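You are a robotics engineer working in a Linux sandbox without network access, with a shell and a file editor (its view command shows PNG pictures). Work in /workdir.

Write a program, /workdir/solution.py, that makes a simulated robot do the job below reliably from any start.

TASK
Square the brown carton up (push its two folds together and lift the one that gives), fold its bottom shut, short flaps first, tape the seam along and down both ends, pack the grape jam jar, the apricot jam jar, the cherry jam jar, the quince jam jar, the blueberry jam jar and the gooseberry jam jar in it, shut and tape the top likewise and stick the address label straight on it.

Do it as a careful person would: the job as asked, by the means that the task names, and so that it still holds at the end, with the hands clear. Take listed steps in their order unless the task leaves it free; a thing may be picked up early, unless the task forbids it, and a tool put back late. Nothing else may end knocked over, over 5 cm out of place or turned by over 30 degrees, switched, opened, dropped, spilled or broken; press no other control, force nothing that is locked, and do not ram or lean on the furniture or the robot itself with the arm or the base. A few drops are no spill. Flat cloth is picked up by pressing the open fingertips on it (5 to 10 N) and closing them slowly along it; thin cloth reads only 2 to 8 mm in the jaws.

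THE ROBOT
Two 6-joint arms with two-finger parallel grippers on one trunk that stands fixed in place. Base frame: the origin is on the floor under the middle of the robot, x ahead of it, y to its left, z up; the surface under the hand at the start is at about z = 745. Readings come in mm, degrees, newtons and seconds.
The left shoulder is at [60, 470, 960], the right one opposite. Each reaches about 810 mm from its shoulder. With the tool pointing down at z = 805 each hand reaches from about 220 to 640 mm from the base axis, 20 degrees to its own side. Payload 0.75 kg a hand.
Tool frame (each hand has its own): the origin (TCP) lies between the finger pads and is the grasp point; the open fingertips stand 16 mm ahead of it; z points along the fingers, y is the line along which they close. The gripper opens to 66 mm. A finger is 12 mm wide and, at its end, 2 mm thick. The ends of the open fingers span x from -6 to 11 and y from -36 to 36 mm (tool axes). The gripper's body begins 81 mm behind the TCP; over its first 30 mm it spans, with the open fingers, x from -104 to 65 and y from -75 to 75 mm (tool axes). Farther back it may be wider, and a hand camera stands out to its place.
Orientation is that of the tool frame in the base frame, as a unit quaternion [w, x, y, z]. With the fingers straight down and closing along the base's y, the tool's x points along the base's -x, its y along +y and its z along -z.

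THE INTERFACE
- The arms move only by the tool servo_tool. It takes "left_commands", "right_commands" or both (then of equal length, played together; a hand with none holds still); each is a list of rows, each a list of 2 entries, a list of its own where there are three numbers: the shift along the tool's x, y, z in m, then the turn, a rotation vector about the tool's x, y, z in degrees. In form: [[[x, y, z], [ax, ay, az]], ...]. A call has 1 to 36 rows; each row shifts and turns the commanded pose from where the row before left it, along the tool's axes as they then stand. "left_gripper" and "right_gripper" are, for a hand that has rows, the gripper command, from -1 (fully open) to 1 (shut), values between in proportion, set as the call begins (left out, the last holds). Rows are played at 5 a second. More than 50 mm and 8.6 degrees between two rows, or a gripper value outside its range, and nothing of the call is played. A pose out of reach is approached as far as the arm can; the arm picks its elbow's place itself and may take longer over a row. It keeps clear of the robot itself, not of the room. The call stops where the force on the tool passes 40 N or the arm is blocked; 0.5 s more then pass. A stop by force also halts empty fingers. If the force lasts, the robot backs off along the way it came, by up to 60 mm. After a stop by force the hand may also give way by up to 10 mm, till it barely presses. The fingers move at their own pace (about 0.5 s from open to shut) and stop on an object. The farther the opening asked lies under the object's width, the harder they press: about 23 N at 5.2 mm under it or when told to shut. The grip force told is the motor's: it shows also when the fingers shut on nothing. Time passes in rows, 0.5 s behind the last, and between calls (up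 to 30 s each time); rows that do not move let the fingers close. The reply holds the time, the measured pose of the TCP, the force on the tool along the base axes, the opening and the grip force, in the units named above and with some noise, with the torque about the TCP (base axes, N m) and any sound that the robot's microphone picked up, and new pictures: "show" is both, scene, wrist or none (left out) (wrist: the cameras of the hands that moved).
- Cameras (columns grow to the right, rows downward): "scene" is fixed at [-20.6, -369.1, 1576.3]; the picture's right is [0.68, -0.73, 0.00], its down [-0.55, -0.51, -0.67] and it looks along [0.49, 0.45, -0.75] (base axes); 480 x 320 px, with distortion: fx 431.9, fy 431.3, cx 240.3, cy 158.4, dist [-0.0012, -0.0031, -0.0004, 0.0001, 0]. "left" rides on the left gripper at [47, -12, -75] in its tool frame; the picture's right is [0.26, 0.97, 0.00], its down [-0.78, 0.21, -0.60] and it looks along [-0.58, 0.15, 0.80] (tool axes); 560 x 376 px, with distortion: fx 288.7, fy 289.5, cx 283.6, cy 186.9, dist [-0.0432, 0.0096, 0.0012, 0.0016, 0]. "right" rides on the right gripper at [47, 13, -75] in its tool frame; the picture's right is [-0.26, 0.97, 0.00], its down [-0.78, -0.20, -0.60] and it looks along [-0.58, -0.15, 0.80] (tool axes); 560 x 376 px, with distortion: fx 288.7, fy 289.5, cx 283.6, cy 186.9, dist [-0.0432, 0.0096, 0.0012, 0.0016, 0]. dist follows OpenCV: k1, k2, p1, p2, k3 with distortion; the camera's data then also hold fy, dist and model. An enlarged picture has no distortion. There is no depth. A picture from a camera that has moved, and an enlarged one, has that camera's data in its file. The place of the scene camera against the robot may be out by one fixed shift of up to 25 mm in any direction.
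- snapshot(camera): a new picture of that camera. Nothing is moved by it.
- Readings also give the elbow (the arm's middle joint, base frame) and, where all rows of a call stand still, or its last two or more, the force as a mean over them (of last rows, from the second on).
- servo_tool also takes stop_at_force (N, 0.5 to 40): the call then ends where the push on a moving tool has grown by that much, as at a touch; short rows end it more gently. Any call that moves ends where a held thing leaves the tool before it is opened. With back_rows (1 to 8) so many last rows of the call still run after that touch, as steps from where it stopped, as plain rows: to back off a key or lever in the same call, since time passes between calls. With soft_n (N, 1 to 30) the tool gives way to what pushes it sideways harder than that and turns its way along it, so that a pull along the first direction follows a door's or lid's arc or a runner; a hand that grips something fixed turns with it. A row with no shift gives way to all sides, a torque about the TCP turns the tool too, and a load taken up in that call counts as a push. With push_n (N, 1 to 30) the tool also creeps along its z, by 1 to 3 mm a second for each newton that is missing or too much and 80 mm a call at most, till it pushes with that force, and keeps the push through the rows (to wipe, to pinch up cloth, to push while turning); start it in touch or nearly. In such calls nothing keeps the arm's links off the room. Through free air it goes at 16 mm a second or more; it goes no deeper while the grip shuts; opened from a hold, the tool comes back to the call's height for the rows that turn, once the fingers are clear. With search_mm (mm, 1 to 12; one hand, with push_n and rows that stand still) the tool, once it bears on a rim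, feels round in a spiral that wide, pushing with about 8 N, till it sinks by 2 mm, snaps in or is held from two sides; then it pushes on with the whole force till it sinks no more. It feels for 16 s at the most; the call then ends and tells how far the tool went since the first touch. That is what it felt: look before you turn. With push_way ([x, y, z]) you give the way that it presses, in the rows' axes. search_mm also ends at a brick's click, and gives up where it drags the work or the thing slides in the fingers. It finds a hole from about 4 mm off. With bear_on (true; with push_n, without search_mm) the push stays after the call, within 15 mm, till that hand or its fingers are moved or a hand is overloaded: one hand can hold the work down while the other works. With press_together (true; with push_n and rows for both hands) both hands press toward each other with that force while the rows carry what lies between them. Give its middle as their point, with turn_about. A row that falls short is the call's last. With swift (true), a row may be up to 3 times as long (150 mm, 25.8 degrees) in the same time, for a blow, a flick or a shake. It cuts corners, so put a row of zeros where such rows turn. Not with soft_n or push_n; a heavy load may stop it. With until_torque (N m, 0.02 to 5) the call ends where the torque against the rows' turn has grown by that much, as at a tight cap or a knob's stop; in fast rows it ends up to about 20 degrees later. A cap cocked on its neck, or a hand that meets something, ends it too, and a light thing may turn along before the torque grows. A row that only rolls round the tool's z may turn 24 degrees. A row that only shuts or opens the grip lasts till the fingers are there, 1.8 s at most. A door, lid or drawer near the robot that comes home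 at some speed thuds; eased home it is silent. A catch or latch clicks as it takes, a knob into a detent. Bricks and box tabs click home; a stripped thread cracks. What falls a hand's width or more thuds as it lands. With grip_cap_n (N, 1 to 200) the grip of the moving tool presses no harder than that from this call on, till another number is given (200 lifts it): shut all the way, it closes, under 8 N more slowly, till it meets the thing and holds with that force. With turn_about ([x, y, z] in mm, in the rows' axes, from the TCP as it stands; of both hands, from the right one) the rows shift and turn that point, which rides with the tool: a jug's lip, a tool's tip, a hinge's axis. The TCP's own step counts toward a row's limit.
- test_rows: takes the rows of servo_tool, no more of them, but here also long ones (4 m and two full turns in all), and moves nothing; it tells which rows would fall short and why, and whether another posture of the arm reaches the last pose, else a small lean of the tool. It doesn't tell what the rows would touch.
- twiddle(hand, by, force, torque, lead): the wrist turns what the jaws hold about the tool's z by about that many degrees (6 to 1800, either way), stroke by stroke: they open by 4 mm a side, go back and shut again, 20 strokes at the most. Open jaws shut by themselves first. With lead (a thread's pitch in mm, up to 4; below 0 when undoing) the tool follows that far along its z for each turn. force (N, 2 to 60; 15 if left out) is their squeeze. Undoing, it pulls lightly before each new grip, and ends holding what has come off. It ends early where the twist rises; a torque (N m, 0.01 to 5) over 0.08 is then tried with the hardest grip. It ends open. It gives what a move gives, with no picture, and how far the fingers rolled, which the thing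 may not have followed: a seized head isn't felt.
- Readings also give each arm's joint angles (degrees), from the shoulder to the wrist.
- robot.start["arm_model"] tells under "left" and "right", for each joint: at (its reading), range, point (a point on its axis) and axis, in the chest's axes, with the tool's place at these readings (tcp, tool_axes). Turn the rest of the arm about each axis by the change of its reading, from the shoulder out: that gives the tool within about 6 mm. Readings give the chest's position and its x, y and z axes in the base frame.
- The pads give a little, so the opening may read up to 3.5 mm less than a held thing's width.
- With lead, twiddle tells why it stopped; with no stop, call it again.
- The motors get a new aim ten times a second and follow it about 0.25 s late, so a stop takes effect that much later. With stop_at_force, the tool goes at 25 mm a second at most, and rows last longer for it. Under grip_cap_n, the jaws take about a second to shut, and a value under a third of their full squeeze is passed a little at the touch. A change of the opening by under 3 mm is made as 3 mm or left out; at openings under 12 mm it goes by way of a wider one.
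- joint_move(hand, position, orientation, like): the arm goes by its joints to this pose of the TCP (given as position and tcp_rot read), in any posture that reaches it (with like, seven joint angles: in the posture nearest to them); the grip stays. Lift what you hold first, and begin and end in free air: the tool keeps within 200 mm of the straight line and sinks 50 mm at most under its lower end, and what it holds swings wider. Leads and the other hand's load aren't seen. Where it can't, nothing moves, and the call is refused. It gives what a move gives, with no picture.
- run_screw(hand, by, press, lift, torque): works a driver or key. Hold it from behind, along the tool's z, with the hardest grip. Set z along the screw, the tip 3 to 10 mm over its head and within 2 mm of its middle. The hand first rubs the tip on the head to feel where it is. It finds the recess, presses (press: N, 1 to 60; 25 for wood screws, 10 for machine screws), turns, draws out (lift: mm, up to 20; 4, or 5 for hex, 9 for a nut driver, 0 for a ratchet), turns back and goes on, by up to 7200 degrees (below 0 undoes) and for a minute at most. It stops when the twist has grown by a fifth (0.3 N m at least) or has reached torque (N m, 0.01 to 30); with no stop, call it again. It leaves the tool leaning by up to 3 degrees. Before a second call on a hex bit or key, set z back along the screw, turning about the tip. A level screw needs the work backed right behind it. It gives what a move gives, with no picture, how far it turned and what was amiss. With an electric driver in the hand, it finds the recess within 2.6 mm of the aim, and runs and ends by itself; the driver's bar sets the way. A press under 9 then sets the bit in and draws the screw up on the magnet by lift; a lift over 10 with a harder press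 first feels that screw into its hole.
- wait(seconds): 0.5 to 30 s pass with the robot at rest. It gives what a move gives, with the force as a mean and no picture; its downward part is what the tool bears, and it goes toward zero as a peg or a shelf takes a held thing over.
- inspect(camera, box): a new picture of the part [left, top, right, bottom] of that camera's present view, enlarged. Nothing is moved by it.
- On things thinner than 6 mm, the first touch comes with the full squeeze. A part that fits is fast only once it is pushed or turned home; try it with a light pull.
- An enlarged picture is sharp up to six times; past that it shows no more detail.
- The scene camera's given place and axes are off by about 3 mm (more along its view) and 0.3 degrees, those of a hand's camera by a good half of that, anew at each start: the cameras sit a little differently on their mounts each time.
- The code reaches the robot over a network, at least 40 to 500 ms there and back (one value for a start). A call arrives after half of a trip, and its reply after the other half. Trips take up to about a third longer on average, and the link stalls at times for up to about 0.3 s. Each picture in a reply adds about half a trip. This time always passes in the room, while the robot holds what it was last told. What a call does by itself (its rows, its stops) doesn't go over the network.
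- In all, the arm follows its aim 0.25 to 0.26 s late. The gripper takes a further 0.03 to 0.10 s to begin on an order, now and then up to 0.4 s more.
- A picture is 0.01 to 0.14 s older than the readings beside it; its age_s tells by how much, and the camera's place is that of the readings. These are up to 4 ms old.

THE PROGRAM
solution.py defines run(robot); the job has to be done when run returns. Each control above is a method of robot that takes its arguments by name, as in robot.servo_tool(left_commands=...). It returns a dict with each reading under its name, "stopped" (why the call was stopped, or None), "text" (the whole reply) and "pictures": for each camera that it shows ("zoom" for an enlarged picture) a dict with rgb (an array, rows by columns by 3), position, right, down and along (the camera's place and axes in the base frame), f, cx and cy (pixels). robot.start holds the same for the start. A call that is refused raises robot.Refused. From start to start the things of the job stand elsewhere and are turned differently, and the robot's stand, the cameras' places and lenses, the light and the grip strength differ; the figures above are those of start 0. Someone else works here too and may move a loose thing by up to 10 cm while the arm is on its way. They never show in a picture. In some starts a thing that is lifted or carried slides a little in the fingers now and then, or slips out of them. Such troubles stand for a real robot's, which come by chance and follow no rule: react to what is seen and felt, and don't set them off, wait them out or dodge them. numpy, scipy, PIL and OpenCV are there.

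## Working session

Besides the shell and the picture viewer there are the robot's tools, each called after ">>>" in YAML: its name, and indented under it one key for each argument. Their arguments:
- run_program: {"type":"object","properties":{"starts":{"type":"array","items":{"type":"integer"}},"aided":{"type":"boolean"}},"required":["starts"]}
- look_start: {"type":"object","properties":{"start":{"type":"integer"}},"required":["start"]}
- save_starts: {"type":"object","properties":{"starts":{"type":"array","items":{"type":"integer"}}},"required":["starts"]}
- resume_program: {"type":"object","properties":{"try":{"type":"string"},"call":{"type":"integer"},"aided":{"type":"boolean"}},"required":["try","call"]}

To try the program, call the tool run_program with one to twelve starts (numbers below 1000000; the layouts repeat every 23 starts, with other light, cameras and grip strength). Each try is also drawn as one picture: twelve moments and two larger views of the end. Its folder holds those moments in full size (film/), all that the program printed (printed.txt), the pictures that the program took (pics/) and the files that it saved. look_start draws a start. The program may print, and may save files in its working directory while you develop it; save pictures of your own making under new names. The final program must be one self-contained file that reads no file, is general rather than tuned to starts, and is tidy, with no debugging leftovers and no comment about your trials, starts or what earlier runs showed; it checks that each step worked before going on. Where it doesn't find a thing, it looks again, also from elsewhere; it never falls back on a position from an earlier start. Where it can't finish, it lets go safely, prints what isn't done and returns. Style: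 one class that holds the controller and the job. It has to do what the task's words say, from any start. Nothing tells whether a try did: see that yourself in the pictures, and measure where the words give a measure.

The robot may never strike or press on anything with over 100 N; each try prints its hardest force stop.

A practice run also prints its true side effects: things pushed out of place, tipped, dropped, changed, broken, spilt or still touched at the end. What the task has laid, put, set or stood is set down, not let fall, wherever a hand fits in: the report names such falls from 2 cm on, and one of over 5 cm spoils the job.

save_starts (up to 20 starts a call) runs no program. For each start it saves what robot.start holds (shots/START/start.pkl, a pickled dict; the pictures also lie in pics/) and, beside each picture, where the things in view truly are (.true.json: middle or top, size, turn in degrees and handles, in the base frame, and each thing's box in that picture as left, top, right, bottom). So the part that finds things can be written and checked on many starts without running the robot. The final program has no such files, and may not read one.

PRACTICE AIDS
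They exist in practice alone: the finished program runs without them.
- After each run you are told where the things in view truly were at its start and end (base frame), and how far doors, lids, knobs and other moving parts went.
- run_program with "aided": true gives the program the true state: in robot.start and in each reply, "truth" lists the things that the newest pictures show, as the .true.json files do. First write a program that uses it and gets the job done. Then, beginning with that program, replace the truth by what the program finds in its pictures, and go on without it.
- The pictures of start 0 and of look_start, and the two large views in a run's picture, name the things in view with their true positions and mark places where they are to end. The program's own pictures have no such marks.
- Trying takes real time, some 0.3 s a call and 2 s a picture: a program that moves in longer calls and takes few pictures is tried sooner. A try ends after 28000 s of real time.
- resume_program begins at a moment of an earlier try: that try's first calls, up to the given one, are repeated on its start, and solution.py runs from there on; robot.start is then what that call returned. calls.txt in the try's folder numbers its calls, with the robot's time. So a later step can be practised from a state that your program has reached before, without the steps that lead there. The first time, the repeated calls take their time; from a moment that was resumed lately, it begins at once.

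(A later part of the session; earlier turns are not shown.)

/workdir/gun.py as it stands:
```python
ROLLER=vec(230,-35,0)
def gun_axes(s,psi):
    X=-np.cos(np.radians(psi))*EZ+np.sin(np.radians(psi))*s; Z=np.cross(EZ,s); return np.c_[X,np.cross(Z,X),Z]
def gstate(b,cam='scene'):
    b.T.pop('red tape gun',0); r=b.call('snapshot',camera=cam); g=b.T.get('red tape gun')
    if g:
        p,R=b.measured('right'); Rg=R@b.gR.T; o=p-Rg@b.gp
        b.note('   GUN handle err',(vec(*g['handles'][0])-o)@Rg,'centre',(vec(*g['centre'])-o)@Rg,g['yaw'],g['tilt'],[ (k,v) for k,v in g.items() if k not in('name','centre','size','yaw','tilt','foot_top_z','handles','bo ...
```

```bash
cd /workdir; ls; wc -l core.py dev.py sk.py gun.py e19.py
```

```text
__pycache__
ana.py
bot.py
cal.pkl
cal1.py
cal2.py
cal3.py
cal4.py
cal5.py
cal6.py
cal7.py
core.py
dev.py
e1.py
e10.py
e11.py
e12.py
e13.py
e14.py
e15.py
e16.py
e17.py
e18.py
e19.py
e2.py
e3.py
e4.py
e5.py
e6.py
e7.py
e8.py
e9.py
fitk.py
gun.py
kin.py
lay.py
mk.sh
mont.py
mosaic.py
pics
runs
savecal.py
shots
show.sh
sk.py
solution.py
start0
t1.py
t2.py
t3.py
t4.py
t5.py
v
  565 core.py
  115 dev.py
   62 sk.py
    8 gun.py
   28 e19.py
  778 total
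```

```bash
cd /workdir; cat core.py
```

```text
"""Set up a flat carton, pack six jam jars in it, tape it shut and label it."""
import itertools

import cv2
import numpy as np
from scipy.optimize import least_squares
from scipy.spatial.transform import Rotation

HANDS = ("left", "right")
EX, EY, EZ = np.eye(3)
TABLE = 745.0

# The arm: its six joints leave out the third reading, which never moves.
SIDE = {"left": -1, "right": 1}
SHOULDER = {"left": np.array([60, 470, 960.0]), "right": np.array([60, -470, 960.0])}
LIMITS = np.array([[-175, 175], [-104, 70], [2, 178], [-175, 175], [-105, 126], [-175, 175.0]])
UPPER_ARM, FOREARM, HAND, ELBOW_BEND = 305.94, 300.0, 199.7, 11.31
FRICTION = np.array([0.27, 0.62, 0.45, 0.1, 0.13, 0.3])
SOFTNESS = np.array([0.65, 0.17, 0.145, 0.51, 0.41, 1.0])
LEVERS = np.array([8, 8, 6, 3, 3.5, 0.8])
TIP = np.array([3, 0, 16.0])
NO_LOAD = 0.0, np.zeros(3)

# The carton's half sizes outside, and its board.
LONG, SHORT, HIGH, BOARD = 103.5, 73.5, 48.5, 3.5


def vec(*a):
    return np.array(a, float)


def unit(v):
    return np.asarray(v, float) / np.linalg.norm(v)


def rot(axis, degrees):
    return cv2.Rodrigues(np.asarray(axis, float) * np.radians(degrees))[0]


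def rotvec(R):
    return Rotation.from_matrix(R).as_rotvec(degrees=True)


def cos(degrees):
    return np.cos(np.radians(degrees))


def sin(degrees):
    return np.sin(np.radians(degrees))


def wrap(degrees):
    return (degrees + 180) % 360 - 180


def frame(z, x=None, y=None):
    """Axes with the given z, and x or y as near as may be to the one given."""
    z = unit(z)
    if x is None:
        x = np.cross(y, z)
    x = unit(x - z * (z @ x))
    return np.c_[x, np.cross(z, x), z]


def down(yaw=0.0, pitch=0.0, roll=0.0):
    """Tool axes with the fingers down; a negative pitch leans them toward the yaw's way."""
    return rot(EZ, yaw) @ rot(EY, pitch) @ rot(EX, roll) @ np.diag([-1.0, 1, -1])


def chain(hand, q):
    """Elbow, wrist, tool axes and joint axes at these joint angles."""
    s = SIDE[hand]
    R1 = rot(EZ, s * q[0])
    R3 = R1 @ rot(EY, q[1] + q[2])
    R4 = R3 @ rot(EZ, s * q[3])
    R = R4 @ rot(EY, q[4]) @ rot(EZ, s * q[5])
    elbow = SHOULDER[hand] + R1 @ rot(EY, q[1] + ELBOW_BEND) @ EZ * UPPER_ARM
    axes = np.array([s * EZ, R1[:, 1], R1[:, 1], s * R3[:, 2], R4[:, 1], s * R[:, 2]])
    return elbow, elbow + R3[:, 2] * FOREARM, R, axes


def fk(hand, q):
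    _, wrist, R, _ = chain(hand, q)
    return wrist + R[:, 2] * HAND, R


def ik(hand, p, R, near=None, flip=0):
    """Joint angles for a pose: those nearest to `near`, else with the given wrist flip."""
    s = SIDE[hand]
    w = p - R[:, 2] * HAND - SHOULDER[hand]
    d = np.linalg.norm(w)
    if not 60 < d < UPPER_ARM + FOREARM - 1:
        return None
    q1 = np.degrees(np.arctan2(w[1], w[0]))
    lift = np.degrees(np.arccos((UPPER_ARM**2 + d * d - FOREARM**2) / (2 * UPPER_ARM * d)))
    bend = np.degrees(np.arccos((UPPER_ARM**2 + FOREARM**2 - d * d) / (2 * UPPER_ARM * FOREARM)))
    q2 = np.degrees(np.arctan2(np.hypot(w[0], w[1]), w[2])) - lift - ELBOW_BEND
    q3 = 180 - bend + ELBOW_BEND
    M = (rot(EZ, q1) @ rot(EY, q2 + q3)).T @ R
    q4, q6 = np.degrees([np.arctan2(M[1, 2], M[0, 2]), np.arctan2(M[2, 1], -M[2, 0])])
    q5 = np.degrees(np.arccos(np.clip(M[2, 2], -1, 1)))
    both = [vec(s * q1, q2, q3, s * q4, q5, s * q6),
            vec(s * q1, q2, q3, s * wrap(q4 + 180), -q5, s * wrap(q6 + 180))]
    if near is None:
        return both[flip]
    return min((near + wrap(q - near) for q in both), key=lambda q: abs(q - near).sum())


def margin(q):
    """Degrees left to the nearest joint limit."""
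    return -999.0 if q is None else min((q - LIMITS[:, 0]).min(), (LIMITS[:, 1] - q).min())


def sag(hand, q, load, push):
    """Degrees by which each joint gives way to gravity and to the tool's push.

    The load is a mass and its place in the tool; the push is a force in the base frame and its place in the tool.
    """
    elbow, wrist, R, axes = chain(hand, q)
    shoulder, weight = SHOULDER[hand], -9.81 * EZ
    forces = [((shoulder + elbow) / 2, 0.3 * weight), ((elbow + wrist) / 2, 0.6 * weight),
              (wrist + R @ vec(-12, 0, 70), weight), (wrist + R @ (load[1] + HAND * EZ), load[0] * weight),
              (wrist + R @ (push[3:] + HAND * EZ), -push[:3])]
    places, forces = np.array(forces).transpose(1, 0, 2)
    pivots = zip([shoulder] * 2 + [elbow] + [wrist] * 3, (0, 0, 1, 2, 2, 2), axes)
    return SOFTNESS * [np.cross(places[k:] - pivot, forces[k:]).sum(0) @ axis for pivot, k, axis in pivots] / 1000


def carton_boxes(middle, axes, bottom=70.0, top=70.0):
    """The carton with its flaps standing out by so much; its x is the long way and its z goes to the top."""
    return [block((-LONG, -SHORT, -HIGH - bottom), (LONG, SHORT, HIGH + top), middle, axes)]


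def block(low, high, place=(0, 0, 0), axes=np.eye(3)):
    """A box from corner to corner in the given frame, as its middle, axes and half sizes."""
    low, high = vec(*low), vec(*high)
    return place + axes @ (low + high) / 2, axes, abs(high - low) / 2


def skin(box, spacing=15.0):
    """Points all over the faces of a box."""
    middle, axes, half = box
    grid = np.stack(np.meshgrid(*[np.linspace(-1, 1, 2 + int(2 * h / spacing)) for h in half]), -1).reshape(-1, 3)
    return middle + (grid[abs(grid).max(1) == 1] * half) @ axes.T


def gaps(points, boxes):
    """Each point's distance from the nearest box; negative inside one."""
    out = np.full(len(points), 999.0)
    for middle, axes, half in boxes:
        d = abs((points - middle) @ axes) - half
        out = np.minimum(out, np.sqrt((np.maximum(d, 0) ** 2).sum(1)) + np.minimum(d.max(1), 0))
    return out


# The gripper's body in the tool frame: rail, hand camera, depth camera and motor.
BODY = [block((-22, -75, -108), (22, 75, -81)), block((20, -28, -104), (65, 28, -76)),
        block((-104, -23, -147), (-40, 23, -103)), block((-42, -32, -200), (28, 32, -108))]
BODY_SKIN = np.concatenate([skin(box, 22) for box in BODY])
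PLATFORM = block((-300, -700, 780), (175, 700, 833))


def finger_skin(width, start=0.0):
    """Points on the edges of both tapered fingers, from `start` mm behind their tips."""
    t = np.linspace(start, 90, 7)
    x, inner, outer = np.minimum(6 + 0.33 * t, 30), 0.09 * t, np.minimum(2 + 0.42 * t, 24)
    return np.concatenate([np.c_[TIP[0] + a * x, b * (width / 2 + y), TIP[2] - t]
                           for a in (-1, 1) for b in (-1, 1) for y in (inner, outer)])


def arm_shape(hand, q, width=66.0, start=0.0):
    """Points and radii that cover the gripper and the forearm."""
    elbow, wrist, R, _ = chain(hand, q)
    tool = wrist + (np.r_[BODY_SKIN, finger_skin(width, start)] + HAND * EZ) @ R.T
    links = np.linspace(wrist, elbow, 9)
    return np.r_[tool, links], np.r_[np.zeros(len(tool)), np.full(len(links), 42.0)]


def clearance(hand, q, boxes, width=66.0, start=0.0):
    points, radii = arm_shape(hand, q, width, start)
    return (gaps(points, boxes) - radii).min()


def follow(hand, poses, q):
    """Joint angles along the poses, going on from q; None if one is out of reach."""
    out = []
    for p, R in poses:
        q = ik(hand, p, R, q)
        if q is None:
            return None
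        out.append(q)
    return np.array(out)


def ease(hand, poses, boxes=(), width=66.0, start=0.0, q=None):
    """How well a path suits the arm (below 0: not at all), and its joint angles in the best posture."""
    best = -999.0, None
    for first in [q] if q is not None else [ik(hand, *poses[0], flip=f) for f in (0, 1)]:
        angles = None if first is None else follow(hand, poses, first)
        if angles is not None:
            value = min(2 * ((angles - LIMITS[:, 0]).min() - 6), 2 * ((LIMITS[:, 1] - angles).min() - 6),
                        2 * (abs(angles[:, 4]).min() - 10), 2 * (angles[:, 2].min() - 28))
            if value > best[0]:
                best = value, angles
    if best[0] > -20 and len(boxes):
        best = min([best[0]] + [clearance(hand, q, boxes, width, start) - 4 for q in best[1]]), best[1]
    return best


def arms_apart(q):
    """Least distance between the two arms at these joint angles."""
    elbow, wrist, R, _ = chain("left", q["left"])
    p = wrist + HAND * R[:, 2]
    boxes = [(p + R @ middle, R, half) for middle, _, half in BODY]
    boxes += [block((-20, -45, -81), (20, 45, -20), p, R),
              block((-40, -40, -30), (40, 40, FOREARM), wrist, frame(elbow - wrist, x=EZ + 0.01))]
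    return clearance("right", q["right"], boxes)


def project(view, points):
    """Pixels of base-frame points in a view; points behind the camera land far outside."""
    X = (np.asarray(points, float) - view["C"]) @ view["R"]
    z = np.maximum(X[..., 2], 1e-3)
    x, y = np.clip(X[..., 0] / z, -2, 2), np.clip(X[..., 1] / z, -2, 2)
    k1, k2, p1, p2, _ = view["dist"]
    r2 = x * x + y * y
    g = 1 + k1 * r2 + k2 * r2 * r2
    return np.stack([view["cx"] + view["f"] * (x * g + 2 * p1 * x * y + p2 * (r2 + 2 * x * x)),
                     view["cy"] + view["fy"] * (y * g + p1 * (r2 + 2 * y * y) + 2 * p2 * x * y)], -1)


def sample(image, pixels, nearest=False):
    """The image's values at an array of pixels; zero outside."""
    u = np.asarray(pixels, np.float32)
    flat = u if u.ndim == 3 else u.reshape(1, -1, 2)
    out = cv2.remap(image, flat[..., 0], flat[..., 1], cv2.INTER_NEAREST if nearest else cv2.INTER_LINEAR)
    return out.reshape(u.shape[:-1] + image.shape[2:])


class Packer:
    """The controller of both arms, the camera work and the job."""

    def __init__(self, robot):
        self.robot = robot
        self.last = robot.start
        self.offset = {h: np.zeros(6) for h in HANDS}
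        self.mount = {h: np.zeros(6) for h in HANDS}
        self.trim = {h: np.zeros(6) for h in HANDS}
        self.friction = {h: FRICTION for h in HANDS}
        self.driven = {h: np.zeros(6) for h in HANDS}
        self.load = {h: NO_LOAD for h in HANDS}
        self.held = {h: () for h in HANDS}
        self.command, self.q, self.slack, self.push = {}, {}, {}, {}
        for hand in HANDS:
            self.resync(hand)

    # ------------------------------------------------------------------ arm control

    def call(self, tool, **arguments):
        reply = getattr(self.robot, tool)(**arguments)
        if "left_position" in reply:
            self.last = reply
        return reply

    def read_joints(self, hand):
        return np.delete(np.array(self.last[hand + "_joint angles"], float), 2)

    def read_pose(self, hand):
        w, x, y, z = self.last[hand + "_tcp_rot"]
        return vec(*self.last[hand + "_position"]), Rotation.from_quat([x, y, z, w]).as_matrix()

    def measured(self, hand):
        """Where the tool truly is."""
        return fk(hand, self.read_joints(hand) + self.offset[hand])

    def aim(self, hand):
        """Where the tool was last meant to be."""
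        return fk(hand, self.q[hand])

    def resync(self, hand):
        """Take the present pose as the commanded one, as the robot does after a stop."""
        self.command[hand] = self.read_pose(hand)
        self.q[hand] = self.read_joints(hand) + self.offset[hand]
        self.slack[hand], self.push[hand] = np.zeros(6), np.r_[0, 0, 0, TIP]

    def motor_pose(self, hand, q, slack):
        """The pose to command so that the soft joints come to q against gravity, friction and the push."""
        q = q - sag(hand, q, self.load[hand], self.push[hand]) + self.friction[hand] * slack + self.trim[hand]
        return fk(hand, q - self.offset[hand])

    def line(self, start, waypoints, step=30.0, turn=6.0, about=(0, 0, 0)):
        """Poses along straight legs, on which the tool point `about` moves evenly."""
        (p0, R0), poses = start, []
        for p, R in waypoints:
            R = R0 if R is None else R
            v, a, b = rotvec(R0.T @ R), p0 + R0 @ about, p + R @ about
            n = int(np.ceil(max(1, np.linalg.norm(p - p0) / step, np.linalg.norm(v) / turn)))
            for t in np.arange(1, n + 1) / n:
                Rt = R0 @ rot(v, t)
                poses.append((a + (b - a) * t - Rt @ about, Rt))
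            p0, R0 = p, R
        return poses

    def track(self, hand, poses, q):
        """Joint angles along the poses, going on from q; None if one is out of reach."""
        out = []
        for p, R in poses:
            q = ik(hand, p, R, q)
            if q is None or margin(q - self.offset[hand]) < 1.5:
                return None
            out.append(q)
        return out

    def play(self, paths, grips=None, pushes=None, rest=2, show="none", **options):
        """Move the hands through their lists of poses together, and let them come to rest.

        On the way each hand's push goes over to the one given: a force and, if not the fingertips, its place.
        """
        count = max(len(poses) for poses in paths.values())
        plans = {}
        for hand, poses in paths.items():
            angles = self.track(hand, poses, self.q[hand])
            if angles is None:
                raise RuntimeError(f"the {hand} hand can't reach its place")
            angles = [self.q[hand]] + angles
            angles += angles[-1:] * (count + rest - len(poses))
            slack, plans[hand], old = self.slack[hand], [], self.push[hand]
            new = np.r_[(pushes or {}).get(hand, old), TIP][:6]
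            for k, (before, q) in enumerate(zip(angles, angles[1:])):
                slack = np.clip(slack + (q - before) / 0.15, -1, 1)
                plans[hand].append((q, slack, old + (new - old) * min(1, (k + 1) / count)))
            self.driven[hand] = np.trunc(slack)
            if rest:
                plans[hand].append((angles[-1], np.zeros(6), new))
        total = len(plans[hand])
        for first in range(0, total, 36):
            arguments = dict(options, show=show if first + 36 >= total else "none")
            for hand, plan in plans.items():
                rows = []
                for self.q[hand], self.slack[hand], self.push[hand] in plan[first:first + 36]:
                    (p0, R0), (p, R) = self.command[hand], self.motor_pose(hand, self.q[hand], self.slack[hand])
                    rows.append([(R0.T @ (p - p0) / 1000).tolist(), rotvec(R0.T @ R).tolist()])
                    self.command[hand] = p, R
                arguments[hand + "_commands"] = rows
                if grips and hand in grips:
                    arguments[hand + "_gripper"] = float(1 - np.clip(grips[hand], 0, 66) / 33)
            reply = self.call("servo_tool", **arguments)
            short = [hand for hand in paths if f"{hand} hand out of reach" in reply["text"]]
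            if reply["stopped"] or short:
                for hand in paths if reply["stopped"] else short:
                    self.resync(hand)
                break
        return reply

    def move(self, hand, *waypoints, step=30.0, turn=6.0, about=(0, 0, 0), grip=None, **options):
        poses = self.line(self.aim(hand), waypoints, step, turn, about)
        return self.play({hand: poses}, None if grip is None else {hand: grip}, **options)

    def shift(self, hand, by, **options):
        return self.move(hand, (self.aim(hand)[0] + by, None), **options)

    def grip(self, hand, width, **options):
        self.play({hand: [self.aim(hand)] * 2}, {hand: width}, **options)
        return self.last[hand + "_gripper_width"]

    def settle(self, hand, within=0.8):
        """In free air, close up on the aim, and learn from each joint's shortfall how hard it has to be driven."""
        for _ in range(6):
            error = self.q[hand] - self.read_joints(hand) - self.offset[hand]
            way, self.driven[hand] = self.driven[hand], np.zeros(6)
            self.trim[hand] = self.trim[hand] + abs(way) * error / 2
            self.friction[hand] = np.clip(self.friction[hand] + way * error / 2, 0.3 * FRICTION, 2.5 * FRICTION)
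            if np.linalg.norm(self.measured(hand)[0] - self.aim(hand)[0]) < within:
                return
            self.slack[hand] = np.sign(error) * (abs(error) * LEVERS > within / 4)
            self.play({hand: [self.aim(hand)]})

    def swing(self, hand, q):
        """Go straight to these joint angles, by the joints."""
        self.trim[hand], self.push[hand] = np.zeros(6), np.r_[0, 0, 0, TIP]
        position, axes = self.motor_pose(hand, q, 0)
        x, y, z, w = Rotation.from_matrix(axes).as_quat().tolist()
        reply = self.call("joint_move", hand=hand, position=position.tolist(), orientation=[w, x, y, z],
                          like=np.insert(q - self.offset[hand], 2, 0).tolist())
        self.command[hand], self.q[hand] = (position, axes), q
        self.slack[hand], self.driven[hand] = np.zeros(6), np.zeros(6)
        if reply["stopped"]:
            self.resync(hand)
        return reply

    def room(self, hand, q, boxes):
        """Distance of the arm and its load from the boxes and from the other arm."""
        room = min(clearance(hand, q, boxes), arms_apart({**self.q, hand: q}))
        if len(self.held[hand]):
            p, R = fk(hand, q)
            room = min(room, gaps(p + self.held[hand] @ R.T, boxes).min())
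        return room

    def route(self, hand, goal):
        """Joint angles by way of which the arm gets to the goal through free air."""
        start, boxes = self.q[hand], self.obstacles()
        ends = [(q, self.room(hand, q, boxes)) for q in (start, goal)]

        def free(a, b):
            for q in np.linspace(a, b, 3 + int(abs(b - a).max() / 4))[1:-1]:
                need = min([30] + [room - 3 + 0.5 * abs(q - end).max() for end, room in ends])
                if self.room(hand, q, boxes) < need:
                    return False
            return True

        def exits(q):
            p, R = fk(hand, q)
            ways = [ik(hand, p + up * EZ - back * R[:, 2], R, q) for up, back in ((70, 0), (50, 50), (150, 0), (130, 80))]
            return [[]] + [[way] for way in ways if margin(way) > 6 and free(q, way)]

        random = np.random.default_rng(0)
        pairs = sorted(itertools.product(exits(start), exits(goal)), key=lambda pair: len(pair[0] + pair[1]))
        for attempt in range(len(pairs) + 400):
            out, back = pairs[attempt % len(pairs)]
            between = []
            if attempt >= len(pairs):
                share = random.random(6) if attempt % 2 else random.random()
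                q = start + (goal - start) * share + random.normal([0, -15, -10, 0, 0, 0], [15, 15, 15, 20, 20, 20])
                if margin(q) < 8 or abs(q[4]) < 12 or q[2] < 30:
                    continue
                between = [q]
            legs = (out or [start]) + between + (back or [goal])
            if all(free(a, b) for a, b in zip(legs, legs[1:])):
                return out + between + back + [goal]
        raise RuntimeError(f"the {hand} arm finds no free way")

    def travel(self, hand, goal):
        for q in self.route(hand, goal):
            self.swing(hand, q)

    def go(self, hand, *poses):
        """Travel to the first pose, in the posture that suits all of them best."""
        value, angles = ease(hand, self.line(poses[0], poses))
        if value < -10:
            raise RuntimeError(f"the {hand} hand can't reach its place")
        self.travel(hand, angles[0])

    # ------------------------------------------------------------------ cameras

    def view(self, picture, hand=None):
        """A picture with its camera's data; a hand's camera is put where it truly is."""
        axes = np.array([picture["right"], picture["down"], picture["along"]], float).T
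        view = {"rgb": picture["rgb"], "hand": hand, "f": picture["f"], "fy": picture.get("fy", picture["f"]),
                "cx": picture["cx"], "cy": picture["cy"], "dist": picture.get("dist", (0,) * 5),
                "C": vec(*picture["position"]), "R": Rotation.from_matrix(axes).as_matrix()}
        if hand:
            p, R = self.read_pose(hand)
            view["q"] = ik(hand, p, R, self.read_joints(hand))
            view["in_tool"] = (view["C"] - p) @ R, R.T @ view["R"]
            view["clear"] = self.clear_of_fingers(view["rgb"])
            view["C"], view["R"] = self.camera_pose(view, self.offset[hand], self.mount[hand])
        return view

    def camera_pose(self, view, offset, mount):
        p, R = fk(view["hand"], view["q"] + offset)
        place, axes = view["in_tool"]
        return p + R @ (place + mount[:3]), R @ rot(mount[3:], 1) @ axes

    def clear_of_fingers(self, rgb):
        """Mask of a hand's picture without the large black shapes at its lower rim."""
        level = cv2.GaussianBlur(rgb.max(2), (0, 0), 1.5)
        dark = (level < 0.27 * np.percentile(level, 85)).astype(np.uint8)
        dark = cv2.morphologyEx(dark, cv2.MORPH_OPEN, np.ones((5, 5)))
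        _, parts = cv2.connectedComponents(dark)
        rim = np.r_[parts[-1], parts[110:, 0], parts[110:, -1]]
        fingers = np.isin(parts, rim[rim > 0]).astype(np.uint8)
        return cv2.erode(1 - fingers, np.ones((7, 7)), borderValue=0)

    # ------------------------------------------------------------------ survey and calibration

    def survey(self):
        """Pictures of the whole table from both hands, in varied postures."""
        stations = [(330, 440, 1090, 0, 0), (470, 480, 1090, -45, 8), (400, 400, 1100, -100, 5),
                    (300, 330, 1060, -10, -12), (400, 260, 1080, 35, 12), (330, 190, 1050, 95, 0),
                    (370, 170, 1010, 125, 12), (300, 230, 1090, 60, -10)]
        views = [self.view(self.robot.start["pictures"][h], h) for h in HANDS]
        for k, (x, y, z, yaw, pitch) in enumerate(stations):
            paths = {}
            for hand, s in SIDE.items():
                pose = vec(x, -s * y, z), down(s * yaw, pitch)
                paths[hand] = self.line(self.aim(hand), [pose], 36, 6.5)
            reply = self.play(paths, {h: 66 for h in HANDS}, show="wrist")
            views += [self.view(reply["pictures"][h], h) for h in HANDS]
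        return views

    def table_features(self, view):
        """SIFT features of the view laid flat on the table: places, rays and descriptors."""
        cell, height = 1.25, TABLE + 5
        x, y = np.meshgrid(np.arange(170, 900, cell), np.arange(-750, 750, cell))
        plane = np.stack([x, y, np.full_like(x, height)], -1)
        pixels = project(view, plane)
        flat = sample(cv2.cvtColor(view["rgb"], cv2.COLOR_RGB2GRAY), pixels)
        mask = sample(cv2.erode(view["clear"], np.ones((7, 7))), pixels, nearest=True)
        mask[np.linalg.norm(plane - view["C"], axis=-1) > 2.0 * (view["C"][2] - TABLE)] = 0
        sift = cv2.SIFT_create(contrastThreshold=0.01, edgeThreshold=12)
        keys = {(round(k.pt[0]), round(k.pt[1])): k for k in sift.detect(flat, mask) if k.size > 3}
        for key in keys.values():
            key.angle = 0
        keys, descriptors = sift.compute(flat, list(keys.values()))
        if len(keys) < 10:
            return None
        places = np.array([[170 + k.pt[0] * cell, -750 + k.pt[1] * cell, height] for k in keys])
        return places, (places - view["C"]) @ view["R"], np.sqrt(descriptors / descriptors.sum(1, keepdims=True))

    def match_features(self, one, other):
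        distance = np.sqrt(np.maximum(2 - 2 * one[2] @ other[2].T, 0))
        distance[np.linalg.norm(one[0][:, None] - other[0], axis=2) > 95] = 2
        best, two = distance.argmin(1), np.partition(distance, 1, axis=1)
        mutual = distance.argmin(0)[best] == np.arange(len(best))
        i = np.flatnonzero(mutual & (two[:, 0] < np.minimum(0.85 * two[:, 1], 0.55)))
        if len(i) >= 10:
            _, inliers = cv2.findHomography(one[0][i, :2], other[0][best[i], :2], cv2.RANSAC, 2.5)
            if inliers is not None and inliers.sum() >= 10:
                i = i[inliers[:, 0] > 0][:80]
                return one[1][i], other[1][best[i]]
        return None

    def calibrate(self, views):
        """Find the joints' zero errors and the cameras' seats that make all views agree on the table."""
        features = [self.table_features(v) for v in views]
        pairs, rays = [], []
        for a in range(len(views)):
            for b in range(a):
                found = features[a] and features[b] and self.match_features(features[a], features[b])
                if found:
                    pairs += [(a, b)] * len(found[0])
                    rays.append(np.stack(found, 1))
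        if len(pairs) < 200:
            return False
        pairs, rays = np.array(pairs), np.concatenate(rays)
        spread = np.tile([1.5, 0.4, 0.4, 3, 3, 3, 1.7, 1.7, 1.7, 0.17, 0.17, 0.17], 2)

        def misfit(x):
            x = dict(zip(HANDS, x.reshape(2, 2, 6)))
            C, R = (np.array(a)[pairs] for a in zip(*[self.camera_pose(v, *x[v["hand"]]) for v in views]))
            ways = np.einsum("nkij,nkj->nki", R, rays)
            ways /= -ways[..., 2:]
            gap, parallax = (a[:, 0, :2] - a[:, 1, :2] for a in (C + ways * (C[..., 2:] - TABLE), ways))
            size = np.linalg.norm(parallax, axis=1) + 1e-6
            across = (gap[:, 0] * parallax[:, 1] - gap[:, 1] * parallax[:, 0]) / size
            along = (gap * parallax).sum(1) / size
            on_carton = along - 11.5 * size
            return np.r_[across, np.where(abs(on_carton) < 0.5 * abs(along), on_carton, along)]

        x = np.ravel([(self.offset[h], self.mount[h]) for h in HANDS])
        for scale in (30, 15, 8, 4, 2, 1.5, 1, 1, 0.8, 0.8, 0.8, 0.8):
            r = misfit(x)
            J = np.array([misfit(x + d) - r for d in np.eye(24) * 1e-3]).T.clip(-0.05, 0.05) / 1e-3
            weight = 0.1 / (scale**2 + r * r)
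            x = x - np.linalg.solve(J.T @ (J * weight[:, None]) + np.diag(spread**-2), J.T @ (weight * r) + x / spread**2)
        for hand, (offset, mount) in zip(HANDS, x.reshape(2, 2, 6)):
            self.q[hand] = self.q[hand] + offset - self.offset[hand]
            self.offset[hand], self.mount[hand] = offset, mount
        for view in views:
            view["C"], view["R"] = self.camera_pose(view, self.offset[view["hand"]], self.mount[view["hand"]])
        self.note("calibrated", len(pairs), np.median(abs(misfit(x))), x.reshape(2, 12).round(2).tolist())
        return np.median(abs(misfit(x))) < 1.2

    def note(self, *words):
        pass
```

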